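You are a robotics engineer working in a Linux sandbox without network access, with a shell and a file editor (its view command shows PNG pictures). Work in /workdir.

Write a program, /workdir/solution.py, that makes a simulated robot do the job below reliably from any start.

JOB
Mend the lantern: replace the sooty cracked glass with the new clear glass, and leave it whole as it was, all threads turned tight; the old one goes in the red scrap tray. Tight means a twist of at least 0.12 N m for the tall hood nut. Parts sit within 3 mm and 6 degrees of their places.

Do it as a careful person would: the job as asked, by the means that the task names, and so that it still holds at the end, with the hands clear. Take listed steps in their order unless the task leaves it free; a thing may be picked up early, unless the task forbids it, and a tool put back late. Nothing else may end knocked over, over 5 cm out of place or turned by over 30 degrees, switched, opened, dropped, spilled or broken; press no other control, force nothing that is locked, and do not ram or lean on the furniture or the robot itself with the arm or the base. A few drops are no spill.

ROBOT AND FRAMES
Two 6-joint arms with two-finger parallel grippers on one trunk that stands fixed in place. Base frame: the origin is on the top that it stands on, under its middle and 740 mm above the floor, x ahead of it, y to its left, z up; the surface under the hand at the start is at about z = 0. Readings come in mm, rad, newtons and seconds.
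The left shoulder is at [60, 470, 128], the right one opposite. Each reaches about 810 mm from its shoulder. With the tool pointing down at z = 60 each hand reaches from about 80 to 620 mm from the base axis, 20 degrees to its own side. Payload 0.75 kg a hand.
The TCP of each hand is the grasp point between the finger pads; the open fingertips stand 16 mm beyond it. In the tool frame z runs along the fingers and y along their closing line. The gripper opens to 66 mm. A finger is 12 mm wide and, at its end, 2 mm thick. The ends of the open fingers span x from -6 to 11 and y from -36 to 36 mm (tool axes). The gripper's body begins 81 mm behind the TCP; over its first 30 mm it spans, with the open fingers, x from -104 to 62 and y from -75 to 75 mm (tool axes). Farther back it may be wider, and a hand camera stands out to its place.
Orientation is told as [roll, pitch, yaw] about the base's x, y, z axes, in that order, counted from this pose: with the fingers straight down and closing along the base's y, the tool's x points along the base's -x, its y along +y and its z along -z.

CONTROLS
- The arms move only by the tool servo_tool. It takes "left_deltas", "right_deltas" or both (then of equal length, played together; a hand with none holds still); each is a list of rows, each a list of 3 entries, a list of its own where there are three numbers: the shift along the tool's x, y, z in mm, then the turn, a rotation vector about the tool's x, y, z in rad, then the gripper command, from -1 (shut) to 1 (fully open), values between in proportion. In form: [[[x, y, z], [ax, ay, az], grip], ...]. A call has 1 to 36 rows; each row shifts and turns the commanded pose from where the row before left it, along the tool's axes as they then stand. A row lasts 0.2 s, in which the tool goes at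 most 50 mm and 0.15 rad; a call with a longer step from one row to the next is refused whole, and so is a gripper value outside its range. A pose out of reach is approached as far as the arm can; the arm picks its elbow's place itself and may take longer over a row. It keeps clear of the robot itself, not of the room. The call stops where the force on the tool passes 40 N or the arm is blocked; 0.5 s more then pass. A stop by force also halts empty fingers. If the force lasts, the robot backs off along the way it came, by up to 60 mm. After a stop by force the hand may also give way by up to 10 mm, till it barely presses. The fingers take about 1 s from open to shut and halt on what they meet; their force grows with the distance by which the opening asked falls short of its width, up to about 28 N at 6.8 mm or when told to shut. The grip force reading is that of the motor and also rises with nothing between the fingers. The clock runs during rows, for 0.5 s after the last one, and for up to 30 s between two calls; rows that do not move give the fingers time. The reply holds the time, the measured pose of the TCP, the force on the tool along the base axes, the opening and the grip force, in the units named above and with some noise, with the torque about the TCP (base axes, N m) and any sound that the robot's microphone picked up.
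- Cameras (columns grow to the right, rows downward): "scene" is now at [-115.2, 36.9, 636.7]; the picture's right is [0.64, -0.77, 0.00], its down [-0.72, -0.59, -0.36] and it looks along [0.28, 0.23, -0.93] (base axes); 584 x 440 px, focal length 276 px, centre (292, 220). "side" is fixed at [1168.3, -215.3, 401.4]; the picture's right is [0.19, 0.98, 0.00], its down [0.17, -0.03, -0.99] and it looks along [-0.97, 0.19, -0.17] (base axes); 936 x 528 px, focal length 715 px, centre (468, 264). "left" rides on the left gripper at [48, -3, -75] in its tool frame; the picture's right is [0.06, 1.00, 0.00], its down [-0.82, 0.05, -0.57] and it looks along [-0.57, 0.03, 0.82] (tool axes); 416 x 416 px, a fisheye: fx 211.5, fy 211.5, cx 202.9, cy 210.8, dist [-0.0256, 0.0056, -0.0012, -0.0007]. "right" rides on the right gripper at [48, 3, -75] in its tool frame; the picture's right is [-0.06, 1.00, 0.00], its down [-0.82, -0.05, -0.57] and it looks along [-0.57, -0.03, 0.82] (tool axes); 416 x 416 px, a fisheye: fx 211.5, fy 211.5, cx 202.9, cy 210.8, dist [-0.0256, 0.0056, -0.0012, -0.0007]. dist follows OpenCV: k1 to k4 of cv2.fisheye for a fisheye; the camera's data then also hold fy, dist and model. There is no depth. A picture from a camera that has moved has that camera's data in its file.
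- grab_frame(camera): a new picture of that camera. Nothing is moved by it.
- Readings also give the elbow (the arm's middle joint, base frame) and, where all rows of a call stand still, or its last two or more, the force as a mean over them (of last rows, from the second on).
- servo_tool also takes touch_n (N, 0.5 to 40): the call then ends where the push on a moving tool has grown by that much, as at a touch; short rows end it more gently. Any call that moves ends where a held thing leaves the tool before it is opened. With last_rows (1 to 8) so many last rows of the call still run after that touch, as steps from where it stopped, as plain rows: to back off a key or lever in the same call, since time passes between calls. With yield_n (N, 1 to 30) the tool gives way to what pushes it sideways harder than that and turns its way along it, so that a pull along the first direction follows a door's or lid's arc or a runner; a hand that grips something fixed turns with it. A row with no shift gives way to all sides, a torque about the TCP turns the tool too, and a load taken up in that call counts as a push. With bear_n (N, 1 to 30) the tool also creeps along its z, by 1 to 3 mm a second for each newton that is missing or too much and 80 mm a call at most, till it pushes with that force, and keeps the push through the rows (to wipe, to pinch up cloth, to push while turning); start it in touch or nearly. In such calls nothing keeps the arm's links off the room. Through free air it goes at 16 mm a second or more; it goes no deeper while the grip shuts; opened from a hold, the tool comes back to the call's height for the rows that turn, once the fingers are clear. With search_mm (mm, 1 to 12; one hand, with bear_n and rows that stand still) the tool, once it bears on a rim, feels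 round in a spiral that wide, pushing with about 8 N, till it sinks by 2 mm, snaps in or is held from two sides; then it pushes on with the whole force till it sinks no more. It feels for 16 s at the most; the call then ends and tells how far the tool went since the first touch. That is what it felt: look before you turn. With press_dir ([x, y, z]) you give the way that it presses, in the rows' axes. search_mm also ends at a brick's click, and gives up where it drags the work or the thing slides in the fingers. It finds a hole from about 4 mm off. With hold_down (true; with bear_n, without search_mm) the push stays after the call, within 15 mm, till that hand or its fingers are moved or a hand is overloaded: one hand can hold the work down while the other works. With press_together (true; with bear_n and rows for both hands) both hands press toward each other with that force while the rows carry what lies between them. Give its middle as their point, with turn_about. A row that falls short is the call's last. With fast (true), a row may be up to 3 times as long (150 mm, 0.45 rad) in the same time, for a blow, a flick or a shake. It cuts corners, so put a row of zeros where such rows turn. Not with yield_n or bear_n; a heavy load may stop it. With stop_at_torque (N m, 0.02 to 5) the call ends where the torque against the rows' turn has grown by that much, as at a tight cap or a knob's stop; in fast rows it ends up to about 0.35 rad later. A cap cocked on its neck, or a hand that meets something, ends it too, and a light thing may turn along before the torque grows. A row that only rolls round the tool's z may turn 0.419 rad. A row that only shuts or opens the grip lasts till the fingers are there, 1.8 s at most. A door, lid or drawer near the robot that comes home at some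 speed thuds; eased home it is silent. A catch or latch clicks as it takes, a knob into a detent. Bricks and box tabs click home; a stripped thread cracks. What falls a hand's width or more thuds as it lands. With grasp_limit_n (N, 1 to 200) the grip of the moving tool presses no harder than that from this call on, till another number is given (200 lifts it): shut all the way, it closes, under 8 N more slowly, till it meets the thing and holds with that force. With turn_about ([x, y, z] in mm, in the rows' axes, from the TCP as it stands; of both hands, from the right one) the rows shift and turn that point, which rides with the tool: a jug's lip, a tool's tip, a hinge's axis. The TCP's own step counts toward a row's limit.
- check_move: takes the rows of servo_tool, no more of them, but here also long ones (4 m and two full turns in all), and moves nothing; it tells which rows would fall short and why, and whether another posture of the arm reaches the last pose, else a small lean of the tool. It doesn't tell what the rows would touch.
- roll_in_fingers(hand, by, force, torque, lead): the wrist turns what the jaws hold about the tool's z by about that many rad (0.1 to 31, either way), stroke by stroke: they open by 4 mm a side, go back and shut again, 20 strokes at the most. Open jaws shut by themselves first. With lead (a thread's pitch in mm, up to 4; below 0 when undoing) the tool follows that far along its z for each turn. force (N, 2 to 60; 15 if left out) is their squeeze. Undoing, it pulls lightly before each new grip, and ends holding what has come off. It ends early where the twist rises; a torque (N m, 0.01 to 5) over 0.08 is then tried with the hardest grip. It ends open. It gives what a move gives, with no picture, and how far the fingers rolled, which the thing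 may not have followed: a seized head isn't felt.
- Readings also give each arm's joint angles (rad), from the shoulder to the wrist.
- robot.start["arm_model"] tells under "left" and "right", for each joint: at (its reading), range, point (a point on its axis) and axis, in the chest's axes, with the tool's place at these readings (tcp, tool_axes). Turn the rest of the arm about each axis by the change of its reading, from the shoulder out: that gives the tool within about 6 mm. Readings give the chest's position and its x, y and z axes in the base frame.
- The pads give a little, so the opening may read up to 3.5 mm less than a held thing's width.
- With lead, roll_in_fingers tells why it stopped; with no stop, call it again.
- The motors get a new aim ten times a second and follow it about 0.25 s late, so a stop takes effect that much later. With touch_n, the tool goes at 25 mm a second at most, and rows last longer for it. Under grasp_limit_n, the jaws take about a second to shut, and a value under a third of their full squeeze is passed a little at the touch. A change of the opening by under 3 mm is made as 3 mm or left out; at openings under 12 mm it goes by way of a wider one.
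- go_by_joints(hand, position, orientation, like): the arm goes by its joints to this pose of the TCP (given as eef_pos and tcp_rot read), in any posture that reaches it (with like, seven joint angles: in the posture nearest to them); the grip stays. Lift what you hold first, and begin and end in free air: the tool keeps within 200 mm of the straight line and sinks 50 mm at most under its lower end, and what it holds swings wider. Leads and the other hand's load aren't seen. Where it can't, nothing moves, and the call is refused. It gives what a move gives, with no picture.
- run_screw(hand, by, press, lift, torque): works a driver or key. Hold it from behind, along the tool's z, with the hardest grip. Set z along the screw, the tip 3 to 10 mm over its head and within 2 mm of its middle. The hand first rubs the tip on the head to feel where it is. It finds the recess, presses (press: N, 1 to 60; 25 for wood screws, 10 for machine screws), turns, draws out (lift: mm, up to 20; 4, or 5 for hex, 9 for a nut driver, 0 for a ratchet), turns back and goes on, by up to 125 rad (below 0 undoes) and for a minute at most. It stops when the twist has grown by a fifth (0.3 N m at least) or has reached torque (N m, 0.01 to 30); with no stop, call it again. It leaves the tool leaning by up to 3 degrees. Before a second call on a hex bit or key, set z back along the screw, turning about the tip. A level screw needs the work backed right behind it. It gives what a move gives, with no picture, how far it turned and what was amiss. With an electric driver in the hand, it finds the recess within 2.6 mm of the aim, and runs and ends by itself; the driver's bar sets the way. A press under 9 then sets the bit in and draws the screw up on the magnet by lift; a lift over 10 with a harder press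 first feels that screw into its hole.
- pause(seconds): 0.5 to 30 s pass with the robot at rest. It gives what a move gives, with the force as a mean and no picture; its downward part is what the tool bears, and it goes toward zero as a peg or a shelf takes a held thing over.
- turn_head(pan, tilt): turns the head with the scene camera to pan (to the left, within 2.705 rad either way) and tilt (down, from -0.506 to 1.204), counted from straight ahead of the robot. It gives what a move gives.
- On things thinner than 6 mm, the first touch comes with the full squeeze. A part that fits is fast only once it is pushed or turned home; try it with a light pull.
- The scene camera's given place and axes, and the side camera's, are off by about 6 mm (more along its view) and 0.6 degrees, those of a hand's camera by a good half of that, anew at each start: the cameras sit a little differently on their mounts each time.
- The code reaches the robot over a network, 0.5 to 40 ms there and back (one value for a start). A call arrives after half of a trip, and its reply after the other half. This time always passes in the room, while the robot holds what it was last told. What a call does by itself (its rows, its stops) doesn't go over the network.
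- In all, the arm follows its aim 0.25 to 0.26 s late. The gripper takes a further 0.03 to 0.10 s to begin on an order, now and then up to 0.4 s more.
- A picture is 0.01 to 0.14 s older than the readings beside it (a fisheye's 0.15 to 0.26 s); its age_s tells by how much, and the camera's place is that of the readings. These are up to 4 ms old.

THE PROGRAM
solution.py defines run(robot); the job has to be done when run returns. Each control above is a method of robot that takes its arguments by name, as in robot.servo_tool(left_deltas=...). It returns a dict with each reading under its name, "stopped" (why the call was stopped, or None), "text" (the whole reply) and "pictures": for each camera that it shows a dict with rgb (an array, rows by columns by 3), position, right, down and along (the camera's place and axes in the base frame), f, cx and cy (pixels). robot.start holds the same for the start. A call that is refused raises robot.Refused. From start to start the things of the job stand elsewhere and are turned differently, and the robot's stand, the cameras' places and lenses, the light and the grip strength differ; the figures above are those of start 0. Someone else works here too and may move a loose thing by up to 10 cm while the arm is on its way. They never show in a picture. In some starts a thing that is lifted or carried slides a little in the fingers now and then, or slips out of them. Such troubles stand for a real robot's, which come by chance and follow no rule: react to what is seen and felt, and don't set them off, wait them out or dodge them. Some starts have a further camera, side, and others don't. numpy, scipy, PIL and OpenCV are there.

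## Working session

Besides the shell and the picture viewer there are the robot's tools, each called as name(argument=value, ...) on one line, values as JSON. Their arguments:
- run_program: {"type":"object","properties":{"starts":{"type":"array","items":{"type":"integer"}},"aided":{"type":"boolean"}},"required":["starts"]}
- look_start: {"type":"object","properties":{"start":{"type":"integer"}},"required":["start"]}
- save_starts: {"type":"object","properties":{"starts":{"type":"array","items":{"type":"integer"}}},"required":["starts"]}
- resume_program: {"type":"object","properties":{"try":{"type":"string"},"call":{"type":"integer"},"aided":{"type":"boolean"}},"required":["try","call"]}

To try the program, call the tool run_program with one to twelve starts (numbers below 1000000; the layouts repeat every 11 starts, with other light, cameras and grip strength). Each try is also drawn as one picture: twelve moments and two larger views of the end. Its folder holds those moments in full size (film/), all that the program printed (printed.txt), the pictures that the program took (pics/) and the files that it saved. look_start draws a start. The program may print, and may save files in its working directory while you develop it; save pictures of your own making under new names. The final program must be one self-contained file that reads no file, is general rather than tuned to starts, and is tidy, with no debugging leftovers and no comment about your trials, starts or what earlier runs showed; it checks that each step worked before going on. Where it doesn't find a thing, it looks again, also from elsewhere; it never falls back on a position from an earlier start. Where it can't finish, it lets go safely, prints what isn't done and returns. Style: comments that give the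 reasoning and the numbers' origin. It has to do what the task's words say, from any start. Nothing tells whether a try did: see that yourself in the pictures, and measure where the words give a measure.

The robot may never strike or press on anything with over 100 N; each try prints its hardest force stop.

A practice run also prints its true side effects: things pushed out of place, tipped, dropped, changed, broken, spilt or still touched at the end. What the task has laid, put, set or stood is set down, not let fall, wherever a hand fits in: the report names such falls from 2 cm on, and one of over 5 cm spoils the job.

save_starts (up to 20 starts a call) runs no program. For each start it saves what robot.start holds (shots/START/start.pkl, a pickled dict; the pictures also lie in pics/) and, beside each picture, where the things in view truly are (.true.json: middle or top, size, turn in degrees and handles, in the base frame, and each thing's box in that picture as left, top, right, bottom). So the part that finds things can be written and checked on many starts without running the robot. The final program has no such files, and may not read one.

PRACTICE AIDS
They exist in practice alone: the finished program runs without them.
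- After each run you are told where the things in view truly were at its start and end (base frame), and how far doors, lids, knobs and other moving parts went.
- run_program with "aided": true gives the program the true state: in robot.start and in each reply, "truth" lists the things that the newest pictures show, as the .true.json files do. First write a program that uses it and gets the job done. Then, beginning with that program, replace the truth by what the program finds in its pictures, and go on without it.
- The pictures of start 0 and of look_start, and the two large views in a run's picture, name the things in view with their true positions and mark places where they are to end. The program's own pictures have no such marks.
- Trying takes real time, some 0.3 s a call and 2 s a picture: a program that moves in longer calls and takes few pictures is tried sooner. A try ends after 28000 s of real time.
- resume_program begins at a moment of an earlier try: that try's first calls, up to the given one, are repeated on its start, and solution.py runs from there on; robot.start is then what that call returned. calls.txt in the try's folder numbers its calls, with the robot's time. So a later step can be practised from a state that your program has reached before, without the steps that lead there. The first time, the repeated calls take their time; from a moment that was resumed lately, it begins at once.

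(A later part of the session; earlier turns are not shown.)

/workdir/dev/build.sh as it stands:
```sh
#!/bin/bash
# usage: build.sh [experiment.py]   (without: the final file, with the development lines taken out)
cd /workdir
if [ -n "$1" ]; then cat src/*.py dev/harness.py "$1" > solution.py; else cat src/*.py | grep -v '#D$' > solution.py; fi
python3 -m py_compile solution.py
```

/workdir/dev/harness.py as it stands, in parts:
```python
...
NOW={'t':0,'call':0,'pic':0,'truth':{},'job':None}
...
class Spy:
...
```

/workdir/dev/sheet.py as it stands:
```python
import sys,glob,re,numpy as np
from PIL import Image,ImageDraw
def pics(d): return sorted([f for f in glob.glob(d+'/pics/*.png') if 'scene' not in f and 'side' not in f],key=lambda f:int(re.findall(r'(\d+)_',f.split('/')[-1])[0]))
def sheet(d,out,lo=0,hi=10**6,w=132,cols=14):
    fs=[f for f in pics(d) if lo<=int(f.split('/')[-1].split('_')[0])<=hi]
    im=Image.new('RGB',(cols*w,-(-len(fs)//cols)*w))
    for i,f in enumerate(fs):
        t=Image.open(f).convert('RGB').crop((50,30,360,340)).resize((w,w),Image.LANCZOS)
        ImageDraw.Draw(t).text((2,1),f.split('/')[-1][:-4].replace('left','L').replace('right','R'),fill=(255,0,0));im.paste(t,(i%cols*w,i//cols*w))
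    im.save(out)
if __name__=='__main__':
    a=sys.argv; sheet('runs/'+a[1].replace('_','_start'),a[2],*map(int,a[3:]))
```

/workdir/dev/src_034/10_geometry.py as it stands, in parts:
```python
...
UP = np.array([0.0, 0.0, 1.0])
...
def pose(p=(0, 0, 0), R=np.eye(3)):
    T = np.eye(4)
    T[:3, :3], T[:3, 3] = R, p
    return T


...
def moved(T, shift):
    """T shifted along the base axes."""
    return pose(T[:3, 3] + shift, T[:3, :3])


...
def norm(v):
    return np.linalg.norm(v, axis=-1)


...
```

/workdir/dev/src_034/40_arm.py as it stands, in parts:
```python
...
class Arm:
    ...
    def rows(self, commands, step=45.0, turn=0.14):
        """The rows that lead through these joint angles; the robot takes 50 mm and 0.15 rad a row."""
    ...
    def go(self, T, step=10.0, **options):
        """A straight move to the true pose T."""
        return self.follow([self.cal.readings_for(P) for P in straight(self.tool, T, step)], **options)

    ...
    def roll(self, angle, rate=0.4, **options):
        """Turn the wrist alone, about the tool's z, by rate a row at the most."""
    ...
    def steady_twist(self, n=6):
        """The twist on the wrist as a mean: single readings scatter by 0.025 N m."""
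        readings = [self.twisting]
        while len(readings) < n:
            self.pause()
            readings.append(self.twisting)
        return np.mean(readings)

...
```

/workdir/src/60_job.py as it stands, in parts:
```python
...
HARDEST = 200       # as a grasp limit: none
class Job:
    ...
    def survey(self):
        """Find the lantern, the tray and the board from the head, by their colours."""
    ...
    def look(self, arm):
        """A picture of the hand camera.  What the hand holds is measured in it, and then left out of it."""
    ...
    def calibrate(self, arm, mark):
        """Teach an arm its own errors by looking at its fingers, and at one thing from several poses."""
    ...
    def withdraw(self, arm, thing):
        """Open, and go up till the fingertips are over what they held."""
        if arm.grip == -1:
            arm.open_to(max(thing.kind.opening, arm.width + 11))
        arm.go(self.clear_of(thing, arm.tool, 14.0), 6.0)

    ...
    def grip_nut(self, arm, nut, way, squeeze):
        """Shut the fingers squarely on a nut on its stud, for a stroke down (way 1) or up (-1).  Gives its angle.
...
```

View /workdir/dev/m.png

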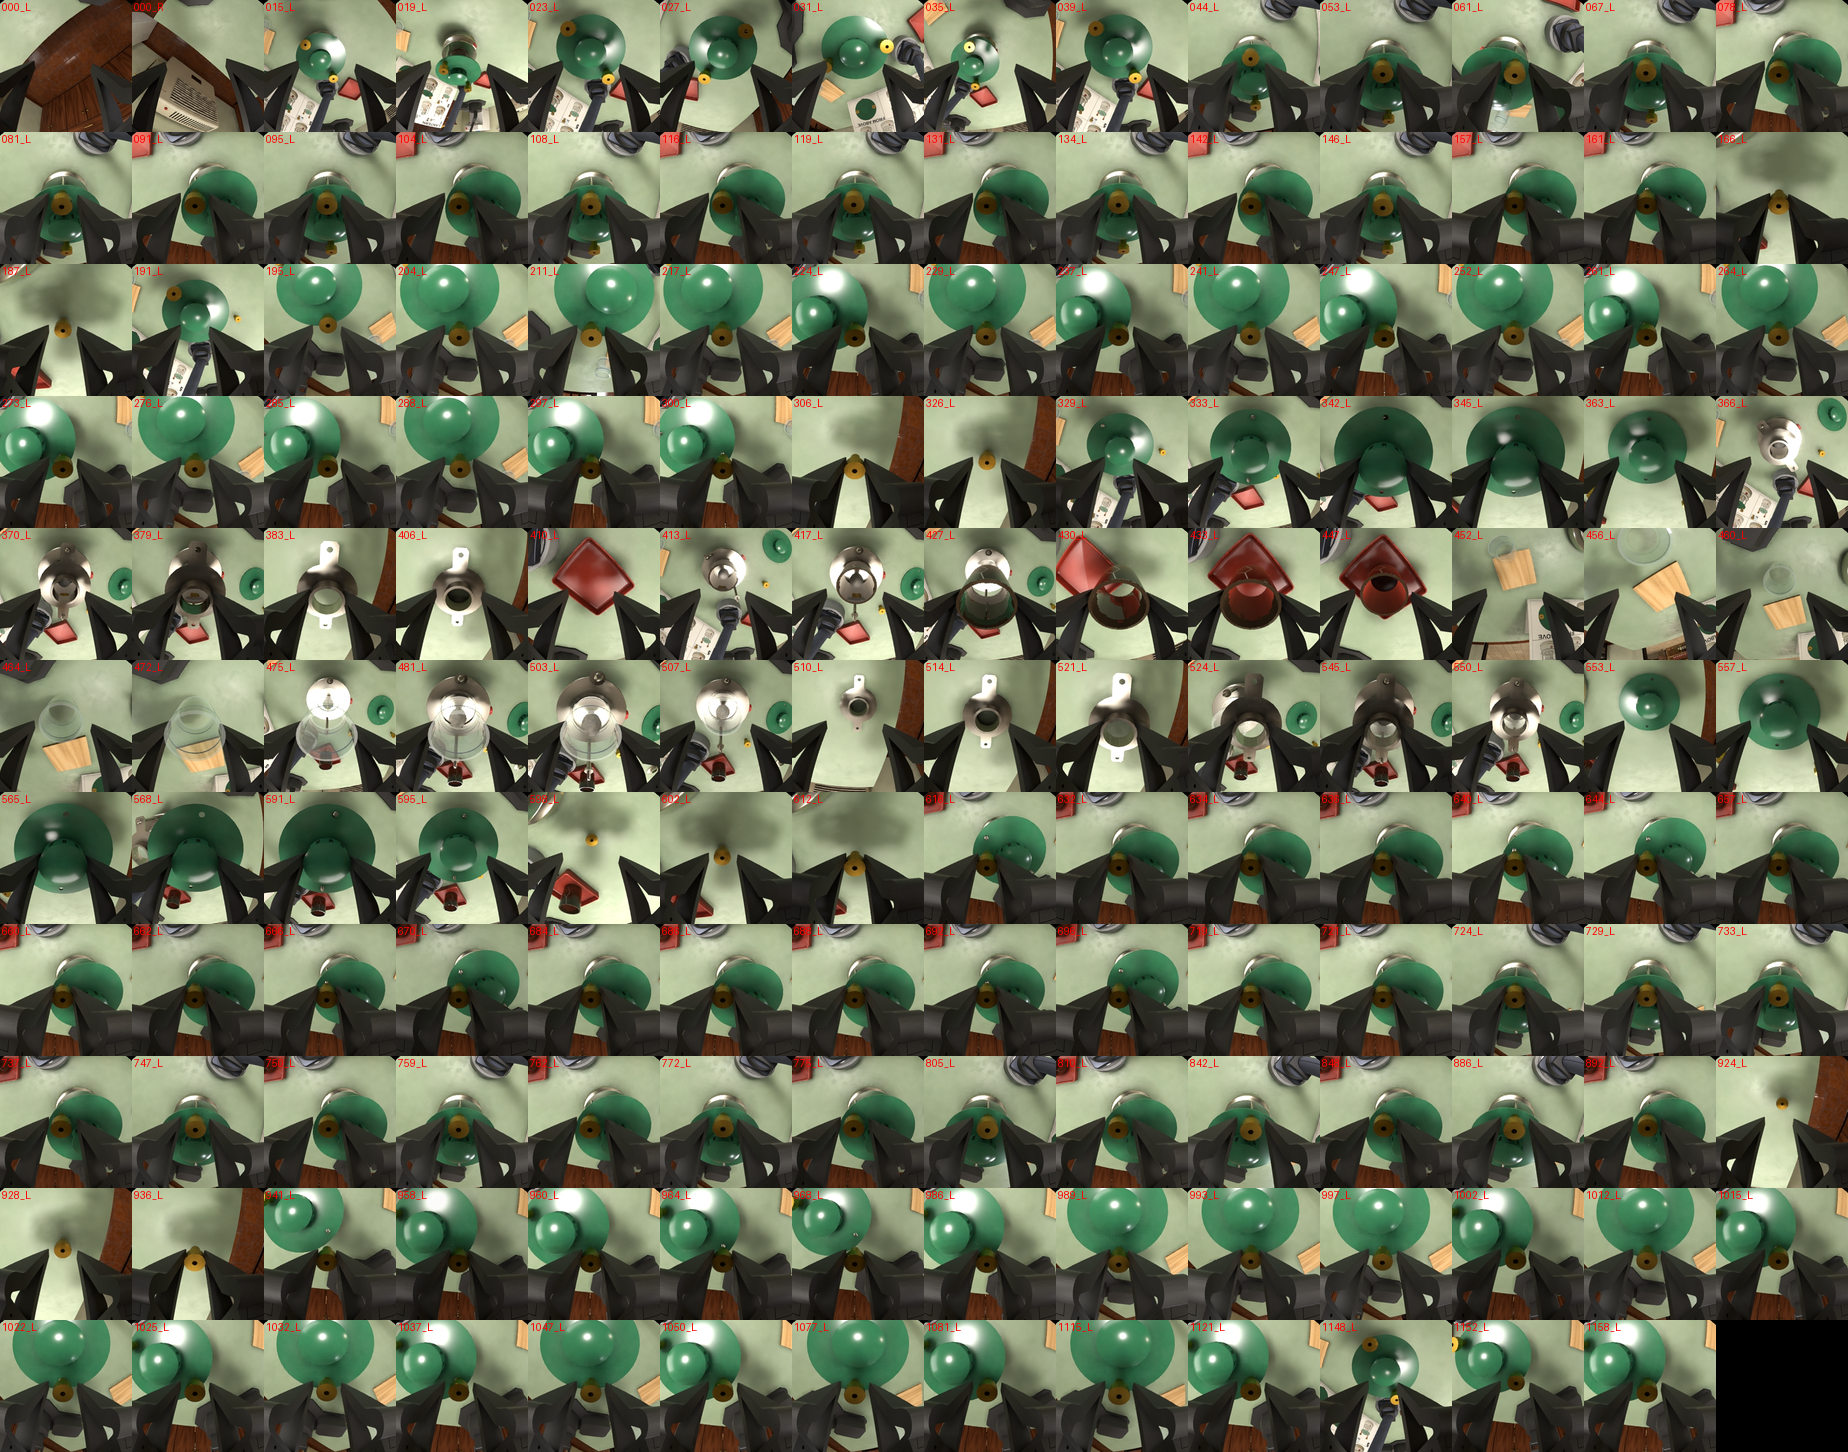

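View /workdir/dev/m1.png

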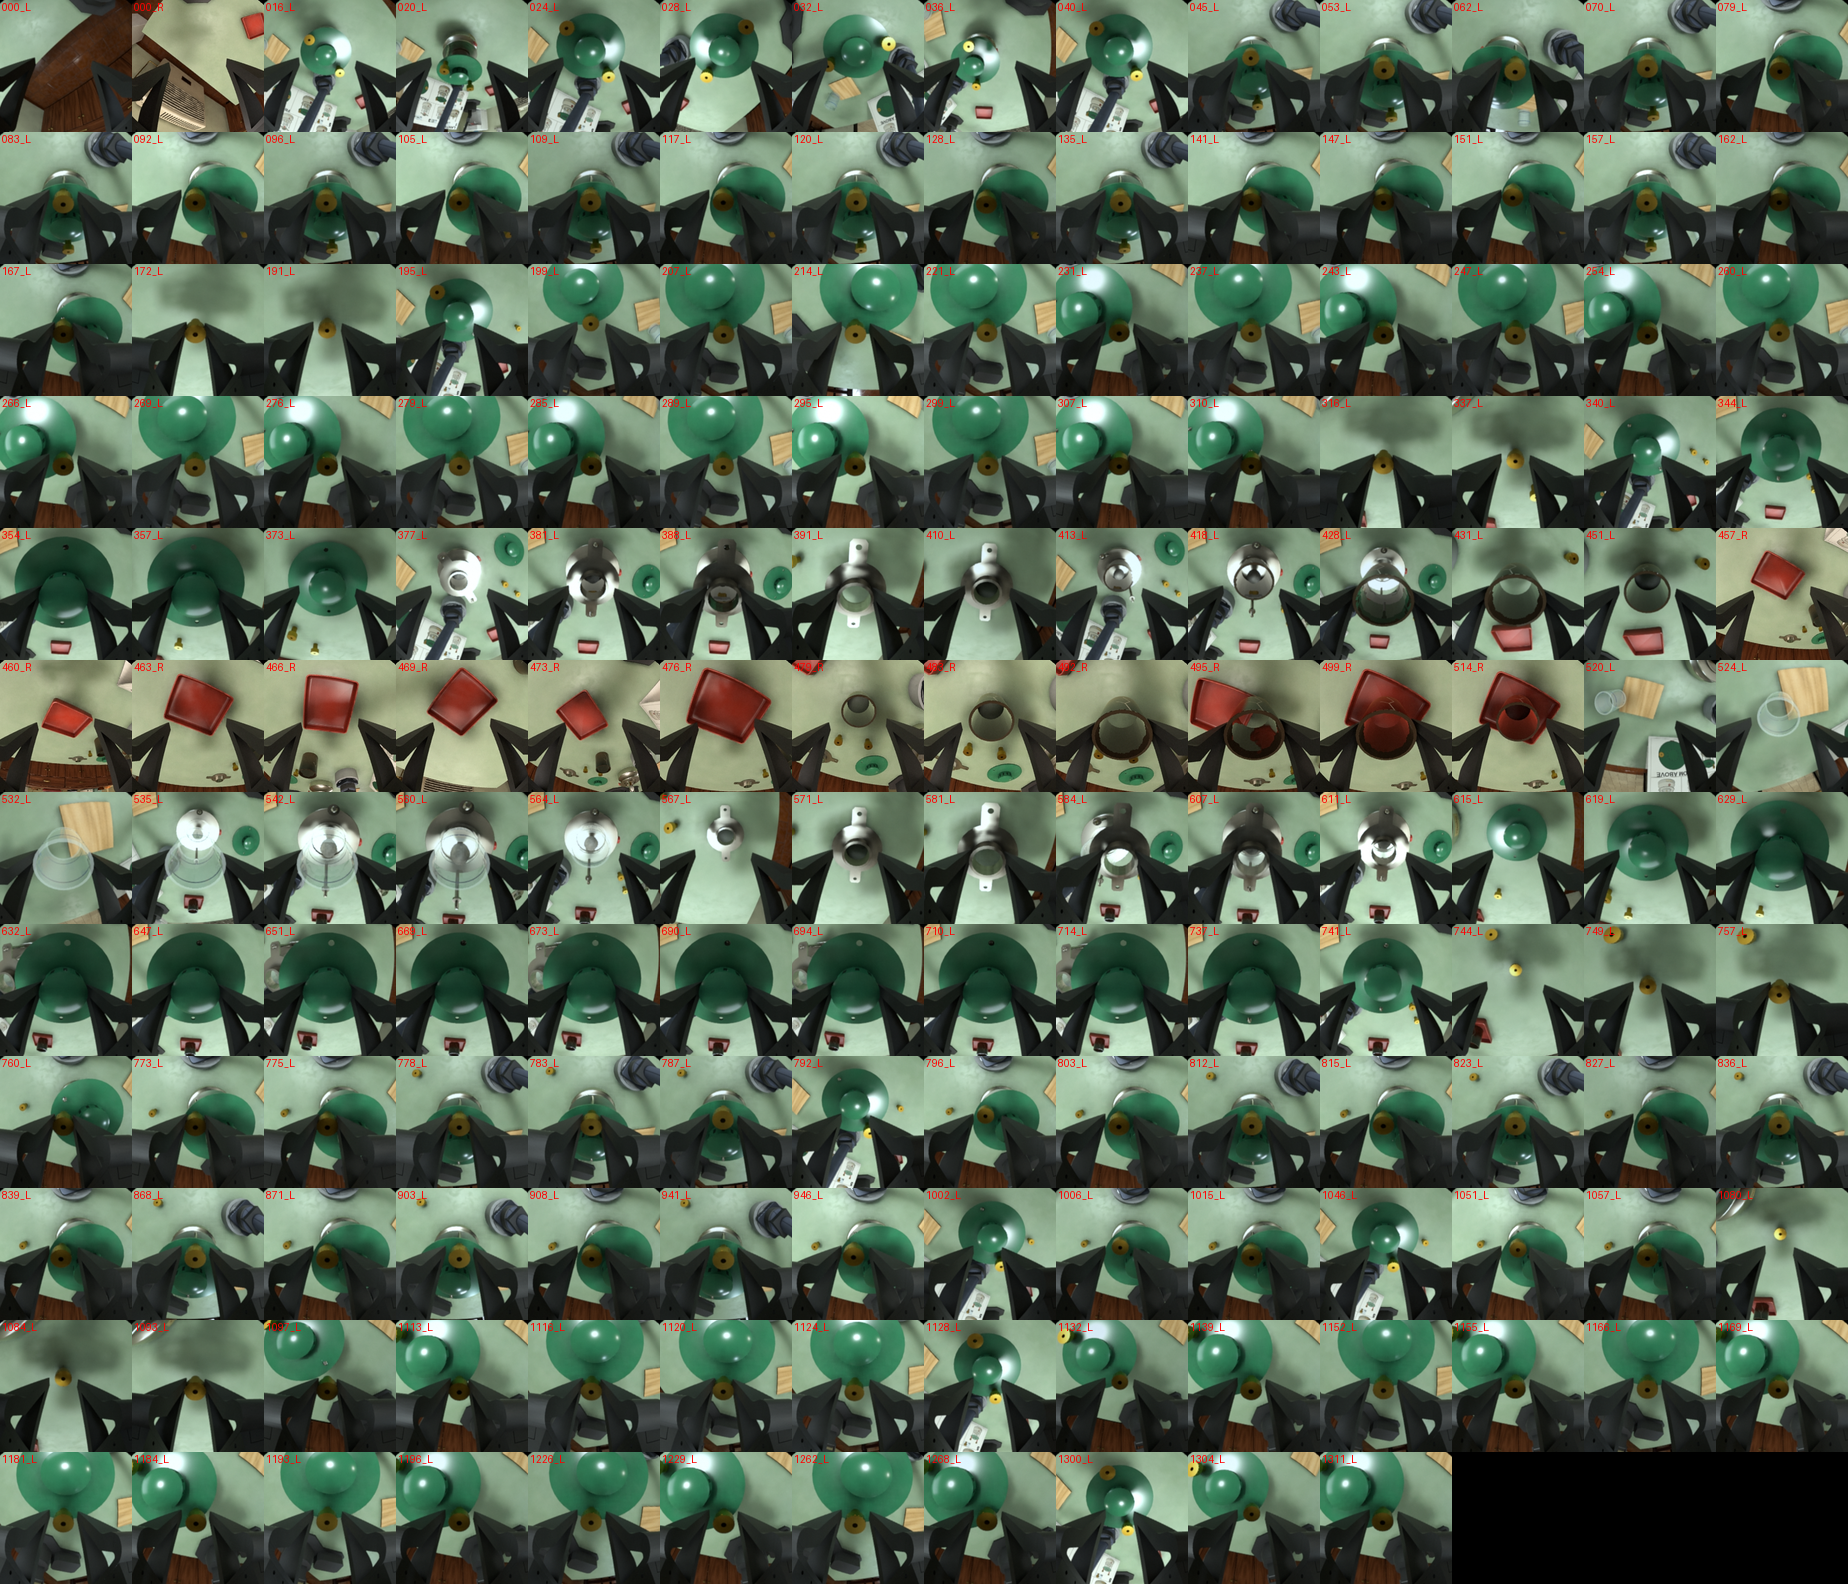

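```bash
cd /workdir && cat > dev/sheet2.py <<'EOF'
import sys;sys.path.insert(0,'/workdir/dev')
from sheet import *
def turning(f):
    a=np.log(np.asarray(Image.open(f).convert('RGB'),float)+8);r,b=a[...,0]-a[...,1],a[...,2]-a[...,1]
    return ((b<-0.4)&(r>0.05))[175:235,175:235].mean()>0.3 and (r<-0.35)[40:330,60:350].mean()>0.05
w,cols=98,19;rows=[]
for s in sys.argv[2:]:
    fs=[f for f in pics('runs/'+s.replace('_','_start'))[8:] if not turning(f)]
    im=Image.new('RGB',(cols*w,-(-len(fs)//cols)*w+14));ImageDraw.Draw(im).text((2,1),s,fill=(255,255,0))
    for i,f in enumerate(fs):
        t=Image.open(f).convert('RGB').crop((70,50,340,320)).resize((w,w),Image.LANCZOS)
        ImageDraw.Draw(t).text((2,1),f.split('/')[-1].split('_')[0],fill=(255,0,0));im.paste(t,(i%cols*w,14+i//cols*w))
    rows.append(np.asarray(im))
Image.fromarray(np.vstack(rows)).save(sys.argv[1])
EOF
python3 dev/sheet2.py dev/m.png 035_100 035_102 035_103 035_104 035_105; python3 dev/sheet2.py dev/m1.png 035_107 035_108 035_109 035_110 035_111
```

```text
(no output)
```

View /workdir/dev/m.png

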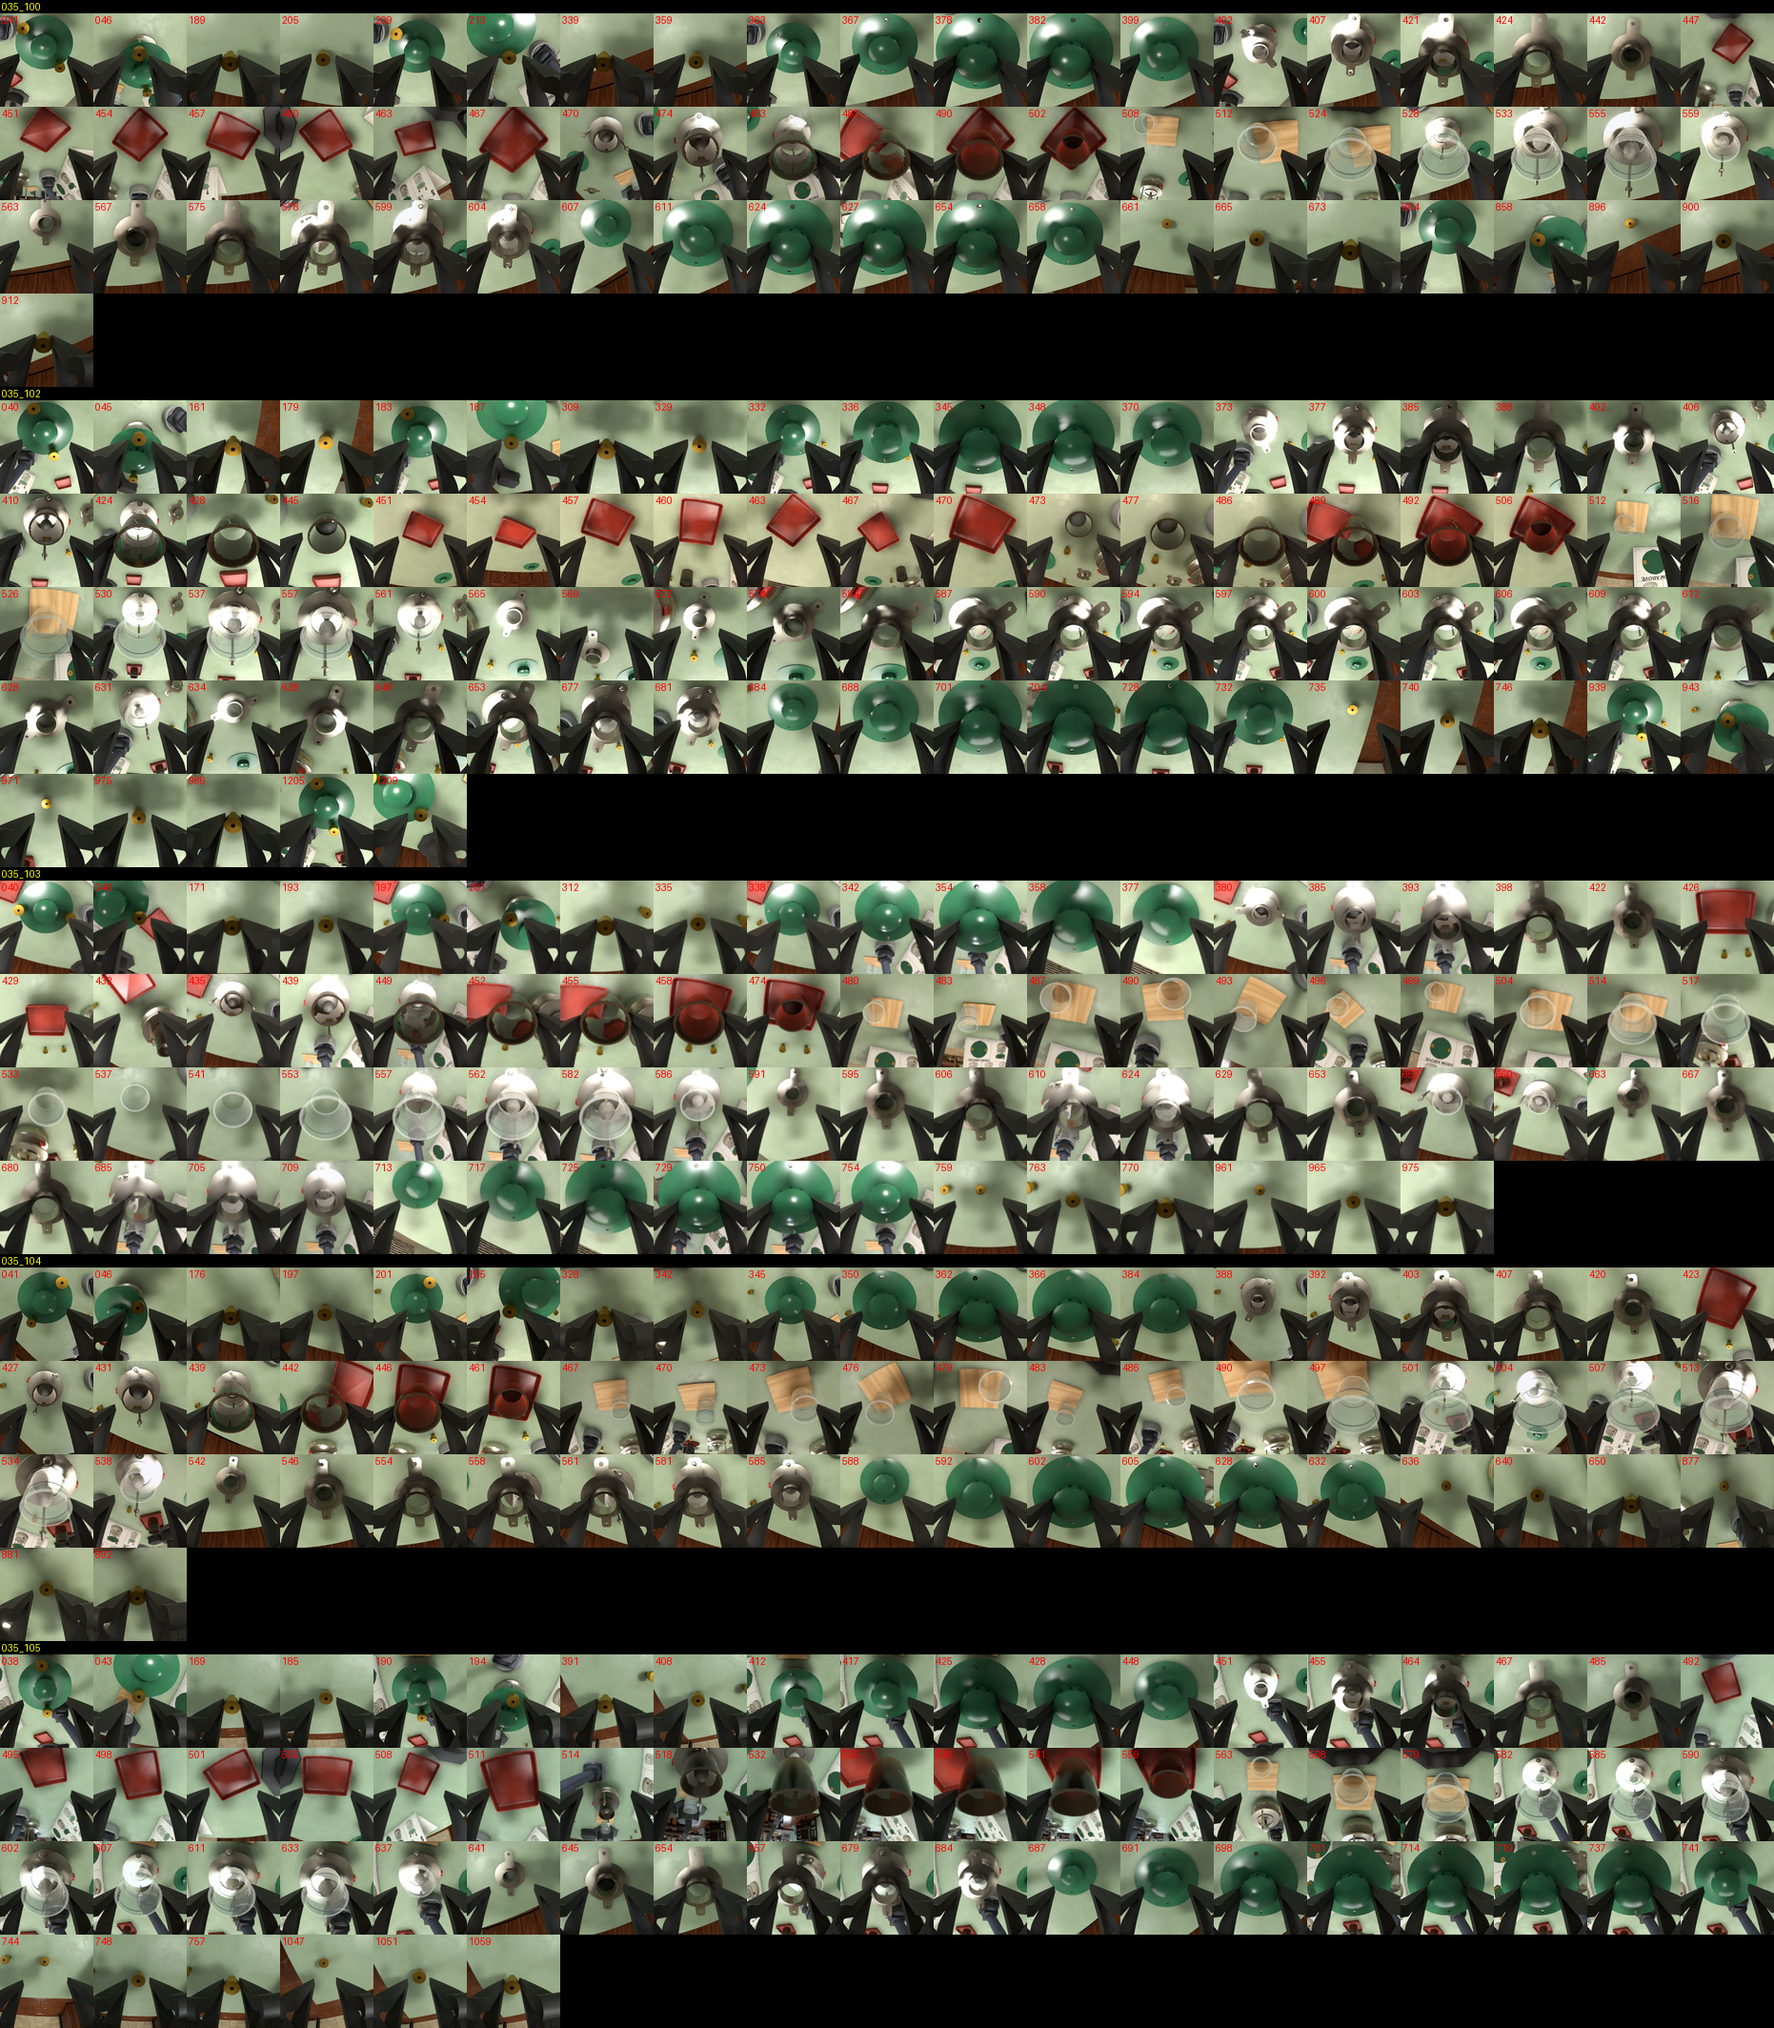

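View /workdir/dev/m1.png

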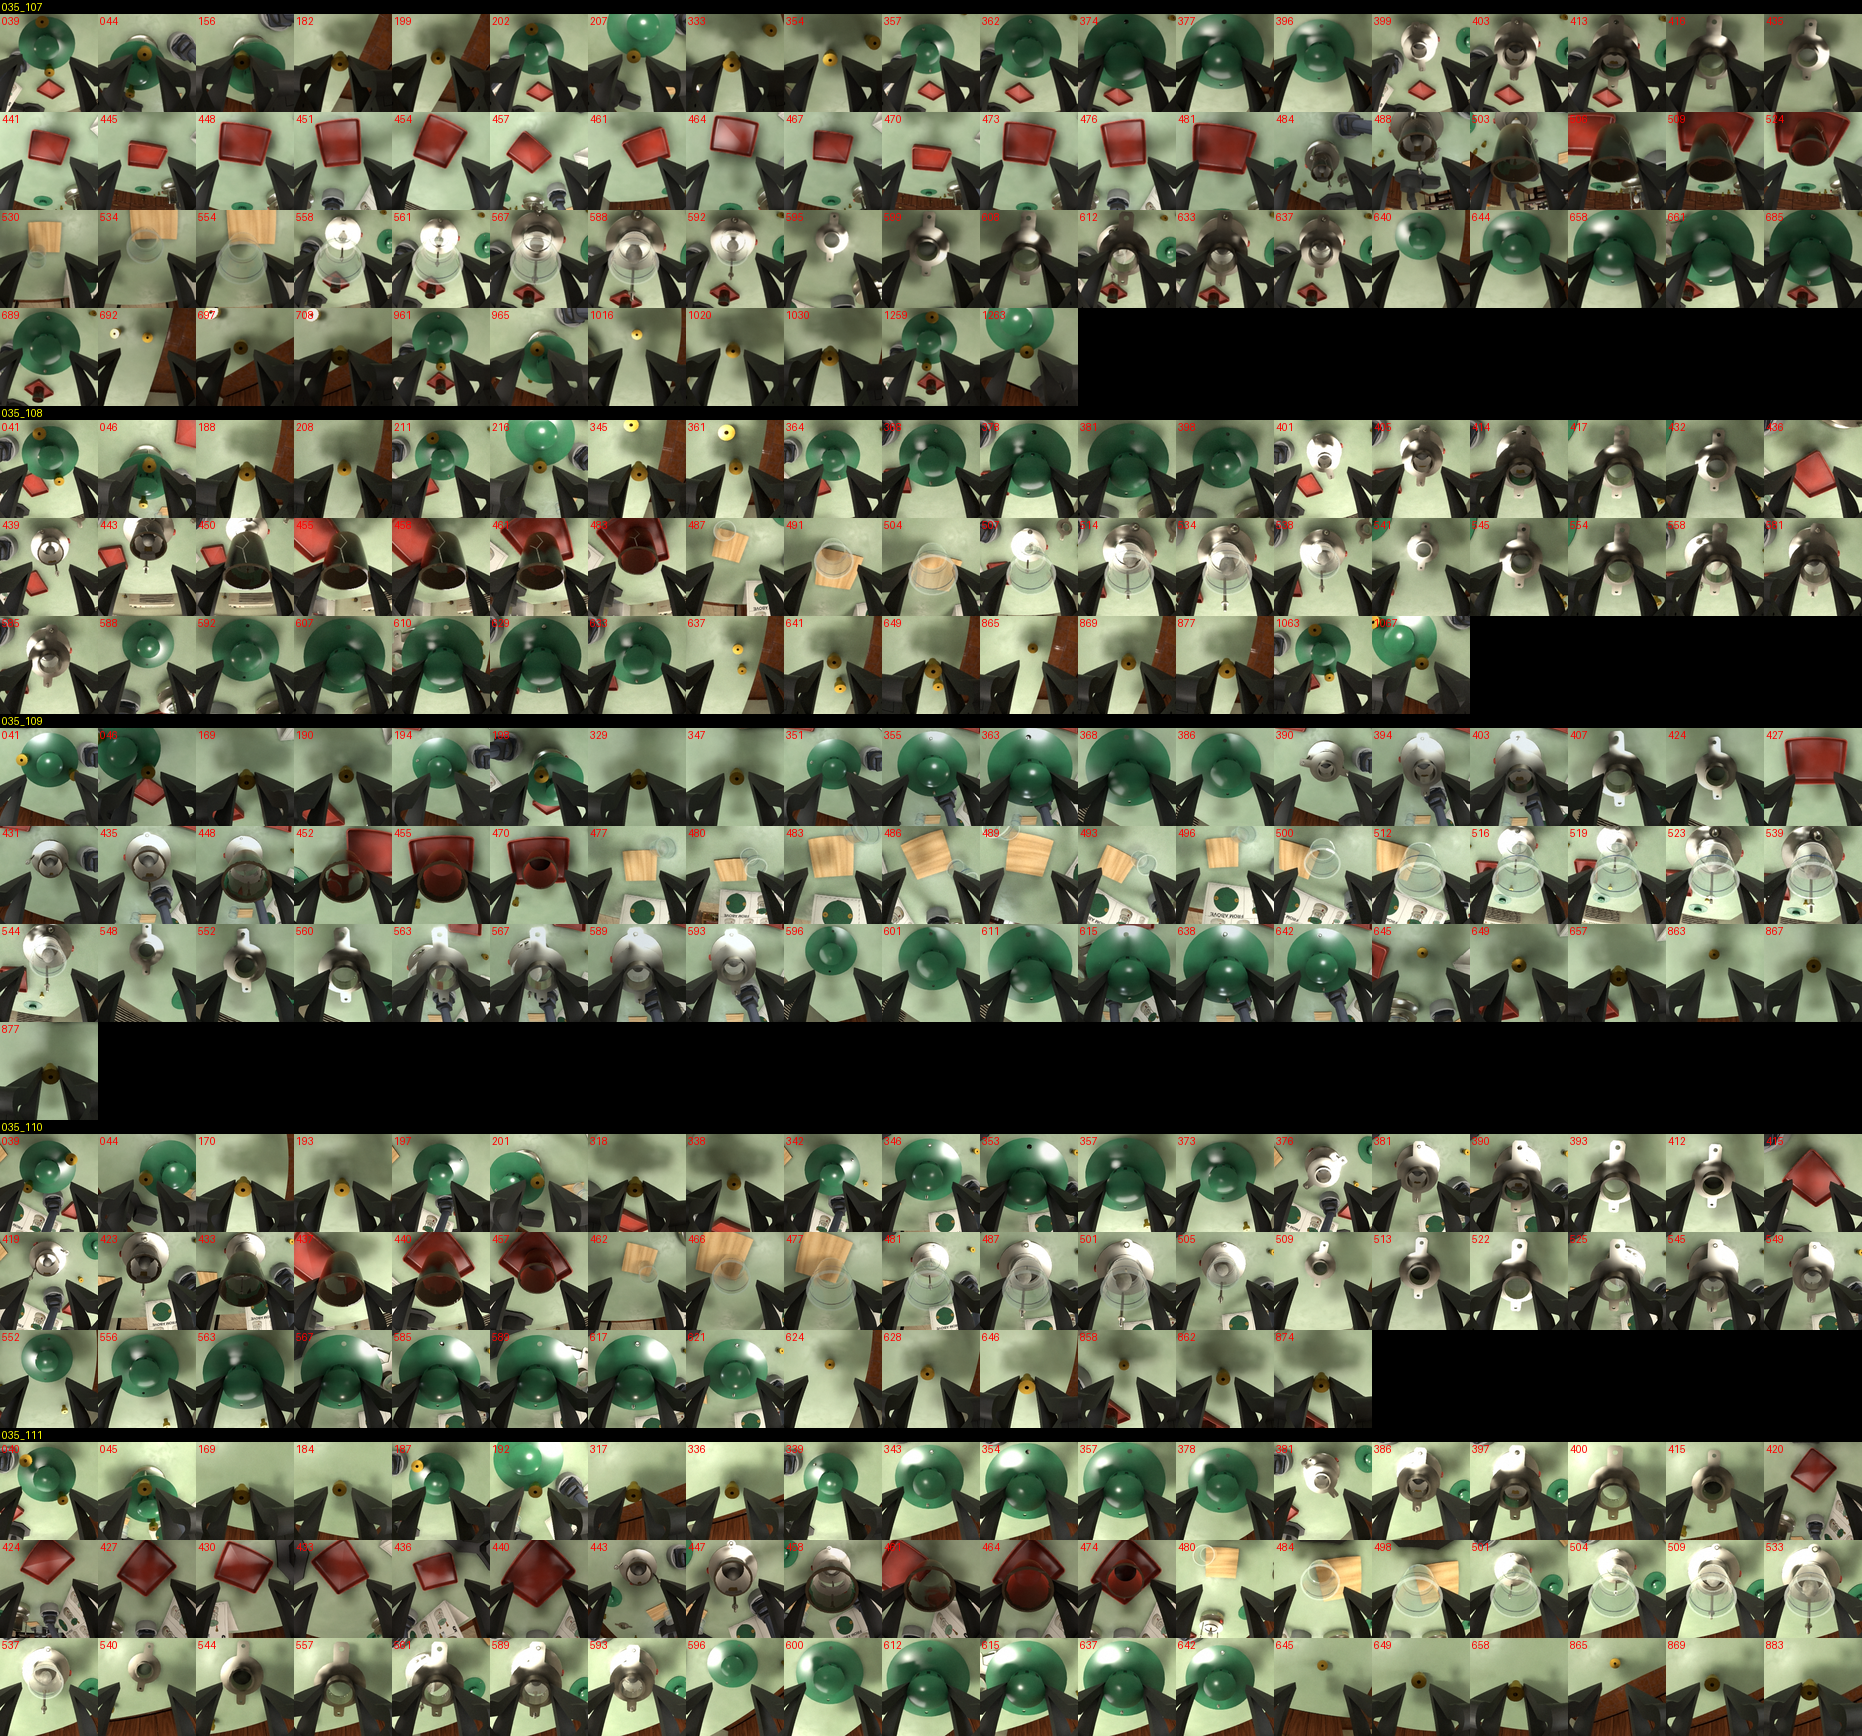

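```bash
cd /workdir && cat > dev/r9.py <<'EOF'
def run(robot):
    j=NOW['job']=Job(Spy(robot))
    try:
        j.survey();a=j.main;j.calibrate(a,j.lantern)
        for nut in j.nuts:
            j.grip_nut(a,nut,-1,HARDEST);a.go(moved(a.tool,-4*UP),2.0)
            out=[]
            for i in range(18):
                a.roll(-0.06);out.append(-a.steady_twist(5))
            print(nut.name,'undoing twist per 0.06 rad:',' '.join('%.3f'%t for t in out))
            j.withdraw(a,nut)
    except Exception: print(traceback.format_exc())
EOF
dev/build.sh dev/r9.py
```

```text
(no output)
```

resume_program(try="035_start101", call=1274)

```text
start 101: the program ran to its end; ended at 1761 s after 251 calls; force stops 0; side effects: none; picture: runs/036_start101/film.png
truly, at the start (base frame, mm): lantern tank middle [26.0, 162.0, 75.0], turned 124.0 degrees; new clear glass middle [-261.0, 214.0, 40.0], turned 48.0 degrees; green hood middle [25.0, 162.0, 154.0], turned 124.0 degrees; tall hood nut middle [54.0, 119.0, 157.0], turned 124.0 degrees; tall hood nut middle [-4.0, 205.0, 157.0], turned 124.0 degrees; sooty cracked glass middle [25.0, 162.0, 101.0], turned 124.0 degrees; scrap top [236.0, -201.0, 4.0], turned 117.0 degrees; red scrap tray middle [236.0, -201.0, 13.0], turned 117.0 degrees
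truly, at the end (base frame, mm): lantern tank middle [50.0, 157.0, 75.0], turned 109.0 degrees; new clear glass middle [48.0, 156.0, 101.0], turned 136.0 degrees; green hood middle [49.0, 157.0, 154.0], turned 108.0 degrees; tall hood nut middle [65.0, 108.0, 157.0], turned -163.0 degrees; tall hood nut middle [32.0, 206.0, 157.0], turned 145.0 degrees; sooty cracked glass middle [237.0, -202.0, 39.0], turned 88.0 degrees; scrap top [236.0, -201.0, 4.0], turned 117.0 degrees; spare glass board middle [-203.0, 166.0, 4.0], turned 128.0 degrees; red scrap tray middle [236.0, -201.0, 13.0], turned 117.0 degrees; lantern leaflet middle [-167.0, -165.0, 133.0], turned 139.0 degrees
first nut undoing twist per 0.06 rad: 0.019 0.126 0.152 0.176 0.135 0.120 0.107 0.133 0.089 0.063 0.067 0.058 0.025 0.024 0.024 0.063 0.012 0.055
second nut undoing twist per 0.06 rad: 0.043 0.081 0.007 -0.015 -0.015 0.054 0.087 0.109 0.106 0.090 0.061 0.046 0.043 0.089 0.035 0.042 0.024 0.027
```

```bash
cd /workdir && cp dev/final_035.py solution.py && cmp solution.py runs/035_start101/solution.py && echo "final restored"
```

```text
final restored
```

```bash
cd /workdir && cat > dev/r10.py <<'EOF'
def rel(j,nut):
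    T=NOW['truth'];lan=[t for t in T if 'green hood' in t['name']][0]
    n=min([t for t in T if 'nut' in t['name']],key=lambda t:norm(np.array(t['centre'][:2])-nut.pose[:2,3]))
    return (n['yaw']-lan['yaw']+180)%360-180,lan['yaw']
def curve(j,a,nut,step,n,tag):
    out=[]
    for i in range(n):
        a.roll(step);t=a.steady_twist(6);a.look();r,l=rel(j,nut);out.append('%d/%d:%.3f'%(r,l,t))
    print(nut.name,tag,' '.join(out),'w %.1f grip %.1f'%(a.width,a.reply[a.side+'_gripper_force']))
def run(robot):
    j=NOW['job']=Job(Spy(robot))
    try:
        j.survey();a=j.main;j.calibrate(a,j.lantern)
        for nut in j.nuts[::-1]:
            j.grip_nut(a,nut,-1,HARDEST);print(nut.name,nut.pose[:2,3],'at',rel(j,nut));a.go(moved(a.tool,-4*UP),2.0)
            curve(j,a,nut,-0.08,17,'undo')
            curve(j,a,nut,0.08,17,'do  ')
            j.withdraw(a,nut)
    except Exception: print(traceback.format_exc())
EOF
dev/build.sh dev/r10.py; ls dev/r[0-9].py; head -30 dev/r5.py dev/r6.py | cut -c1-160
```

```text
dev/r1.py
dev/r2.py
dev/r3.py
dev/r4.py
dev/r5.py
dev/r6.py
dev/r7.py
dev/r8.py
dev/r9.py
==> dev/r5.py <==
def run(robot):
    j=drive(robot,last=1)
    try:
        th=j.new
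        arm=min(j.arms,key=lambda a:a.distance(th.pose[:3,3]))
        if not arm.calibrated: j.calibrate(arm,j.board)
        j.find(arm,th)
        p=j.room.free_places(j.hood,[arm],th.pose[:3,3],1)[0]
        assert j.take(arm,th,p)
        k=int(robot.start['left_eef_pos'][0]*10)
        T=pointing_down([*p,130],arm.azimuth(p)+[0.3,1.5,-0.9,2.4][k%4],0.0)@pose(R=rot_y(0.8))
        j.room.travel(arm,T)
        save_state(j,20)
        arm.load=None;arm.open_to(66);arm.pause(2.0);arm.load=th
        save_state(j,21)
        th.pose=upright(p,70);arm.load=None
        for ahead,aside,height,turn in VIEWS[:8]:
            T=j.viewpoint(arm,th.pose[:3,3],ahead,height+15,turn,aside=aside)
            if T is not None: j.room.travel(arm,T);j.look(arm);note('view',truth(th))
        save_state(j,22)
    except Exception as e:
        note(traceback.format_exc());print('failed',repr(e))

==> dev/r6.py <==
def run(robot):
    j=drive(robot,last=1)
    try:
        th=j.new
        arm=min(j.arms,key=lambda a:a.distance(th.pose[:3,3]))
        if not arm.calibrated: j.calibrate(arm,j.board)
        j.find(arm,th)
        p=j.room.free_places(j.hood,[arm],th.pose[:3,3],1)[0]
        assert j.take(arm,th,p)
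        k=int(robot.start['left_eef_pos'][0]*10)
        T=pointing_down([*p,130],arm.azimuth(p)+[0.3,1.5,-0.9,2.4][k%4],0.0)@pose(R=rot_y(0.8))
        j.room.travel(arm,T)
        save_state(j,20)
        arm.load=None;arm.open_to(66);arm.pause(2.0);arm.load=th
        j.recover()
        for _ in range(3):
            if stands(th.pose): break
            arm,_=j.choose_arm(th,j.lantern)
            if not arm.calibrated: j.calibrate(arm,j.board)
            j.find(arm,th);j.rescue(arm,th)
        note('DONE',th.pose[:3,3],th.pose[:3,2],truth(th))
        save_state(j,22)
    except Exception as e:
        note(traceback.format_exc());print('failed',repr(e))
```

resume_program(try="035_start101", call=1274, aided=true)

```text
start 101: the program ran to its end; ended at 2064 s after 617 calls; force stops 0; side effects: none; picture: runs/037_start101/film.png
truly, at the start (base frame, mm): lantern tank middle [26.0, 162.0, 75.0], turned 124.0 degrees; new clear glass middle [-261.0, 214.0, 40.0], turned 48.0 degrees; green hood middle [25.0, 162.0, 154.0], turned 124.0 degrees; tall hood nut middle [54.0, 119.0, 157.0], turned 124.0 degrees; tall hood nut middle [-4.0, 205.0, 157.0], turned 124.0 degrees; sooty cracked glass middle [25.0, 162.0, 101.0], turned 124.0 degrees; scrap top [236.0, -201.0, 4.0], turned 117.0 degrees; red scrap tray middle [236.0, -201.0, 13.0], turned 117.0 degrees
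truly, at the end (base frame, mm): lantern tank middle [47.0, 158.0, 75.0], turned 105.0 degrees; new clear glass middle [45.0, 157.0, 101.0], turned 133.0 degrees; green hood middle [46.0, 157.0, 153.0], turned 105.0 degrees; tall hood nut middle [59.0, 107.0, 157.0], turned 141.0 degrees; tall hood nut middle [32.0, 207.0, 157.0], turned 104.0 degrees; sooty cracked glass middle [237.0, -202.0, 39.0], turned 88.0 degrees; scrap top [236.0, -201.0, 4.0], turned 117.0 degrees; spare glass board middle [-203.0, 166.0, 4.0], turned 128.0 degrees; lantern leaflet middle [-167.0, -165.0, 133.0], turned 139.0 degrees; red scrap tray middle [236.0, -201.0, 13.0], turned 117.0 degrees
second nut [ 28.60524923 205.88743207] at (-1.0, 108.0)
second nut undo -1/108:-0.058 -1/108:0.043 -1/108:0.012 -1/108:-0.046 0/108:-0.119 0/108:-0.128 3/108:-0.167 8/108:-0.127 12/108:-0.135 17/108:-0.112 21/109:-0.104 25/109:-0.107 30/109:-0.077 35/109:-0.072 40/109:-0.089 44/109:-0.074 49/109:-0.025 w 19.8 grip 21.0
second nut do   45/109:0.002 41/109:0.026 37/109:0.024 32/109:0.047 28/109:0.058 24/109:0.061 20/109:0.068 17/109:0.105 14/109:0.132 10/109:0.109 8/109:0.130 4/109:0.149 2/108:0.160 -1/108:0.150 -1/107:0.161 -1/106:0.039 -2/105:0.084 w 19.5 grip 20.9
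first nut [ 55.73246187 106.27372425] at (35.0, 105.0)
first nut undo 36/105:-0.114 39/105:-0.136 42/105:-0.149 47/105:-0.105 51/105:-0.130 56/105:-0.082 61/105:-0.098 66/105:-0.046 71/105:-0.034 75/105:-0.029 80/105:-0.035 85/105:-0.048 90/105:-0.021 95/105:-0.029 99/105:-0.040 104/105:-0.066 108/105:-0.035 w 19.5 grip 21.0
first nut do   105/105:0.033 100/105:0.036 95/105:0.043 91/105:0.039 86/105:0.033 82/105:0.034 77/105:0.021 73/105:0.051 68/105:0.051 64/105:0.079 59/105:0.072 55/105:0.090 51/105:0.113 47/105:0.130 44/105:0.142 40/105:0.193 36/105:0.174 w 19.8 grip 20.9
```

```bash
cd /workdir && cp dev/final_035.py solution.py
```

```text
(no output)
```

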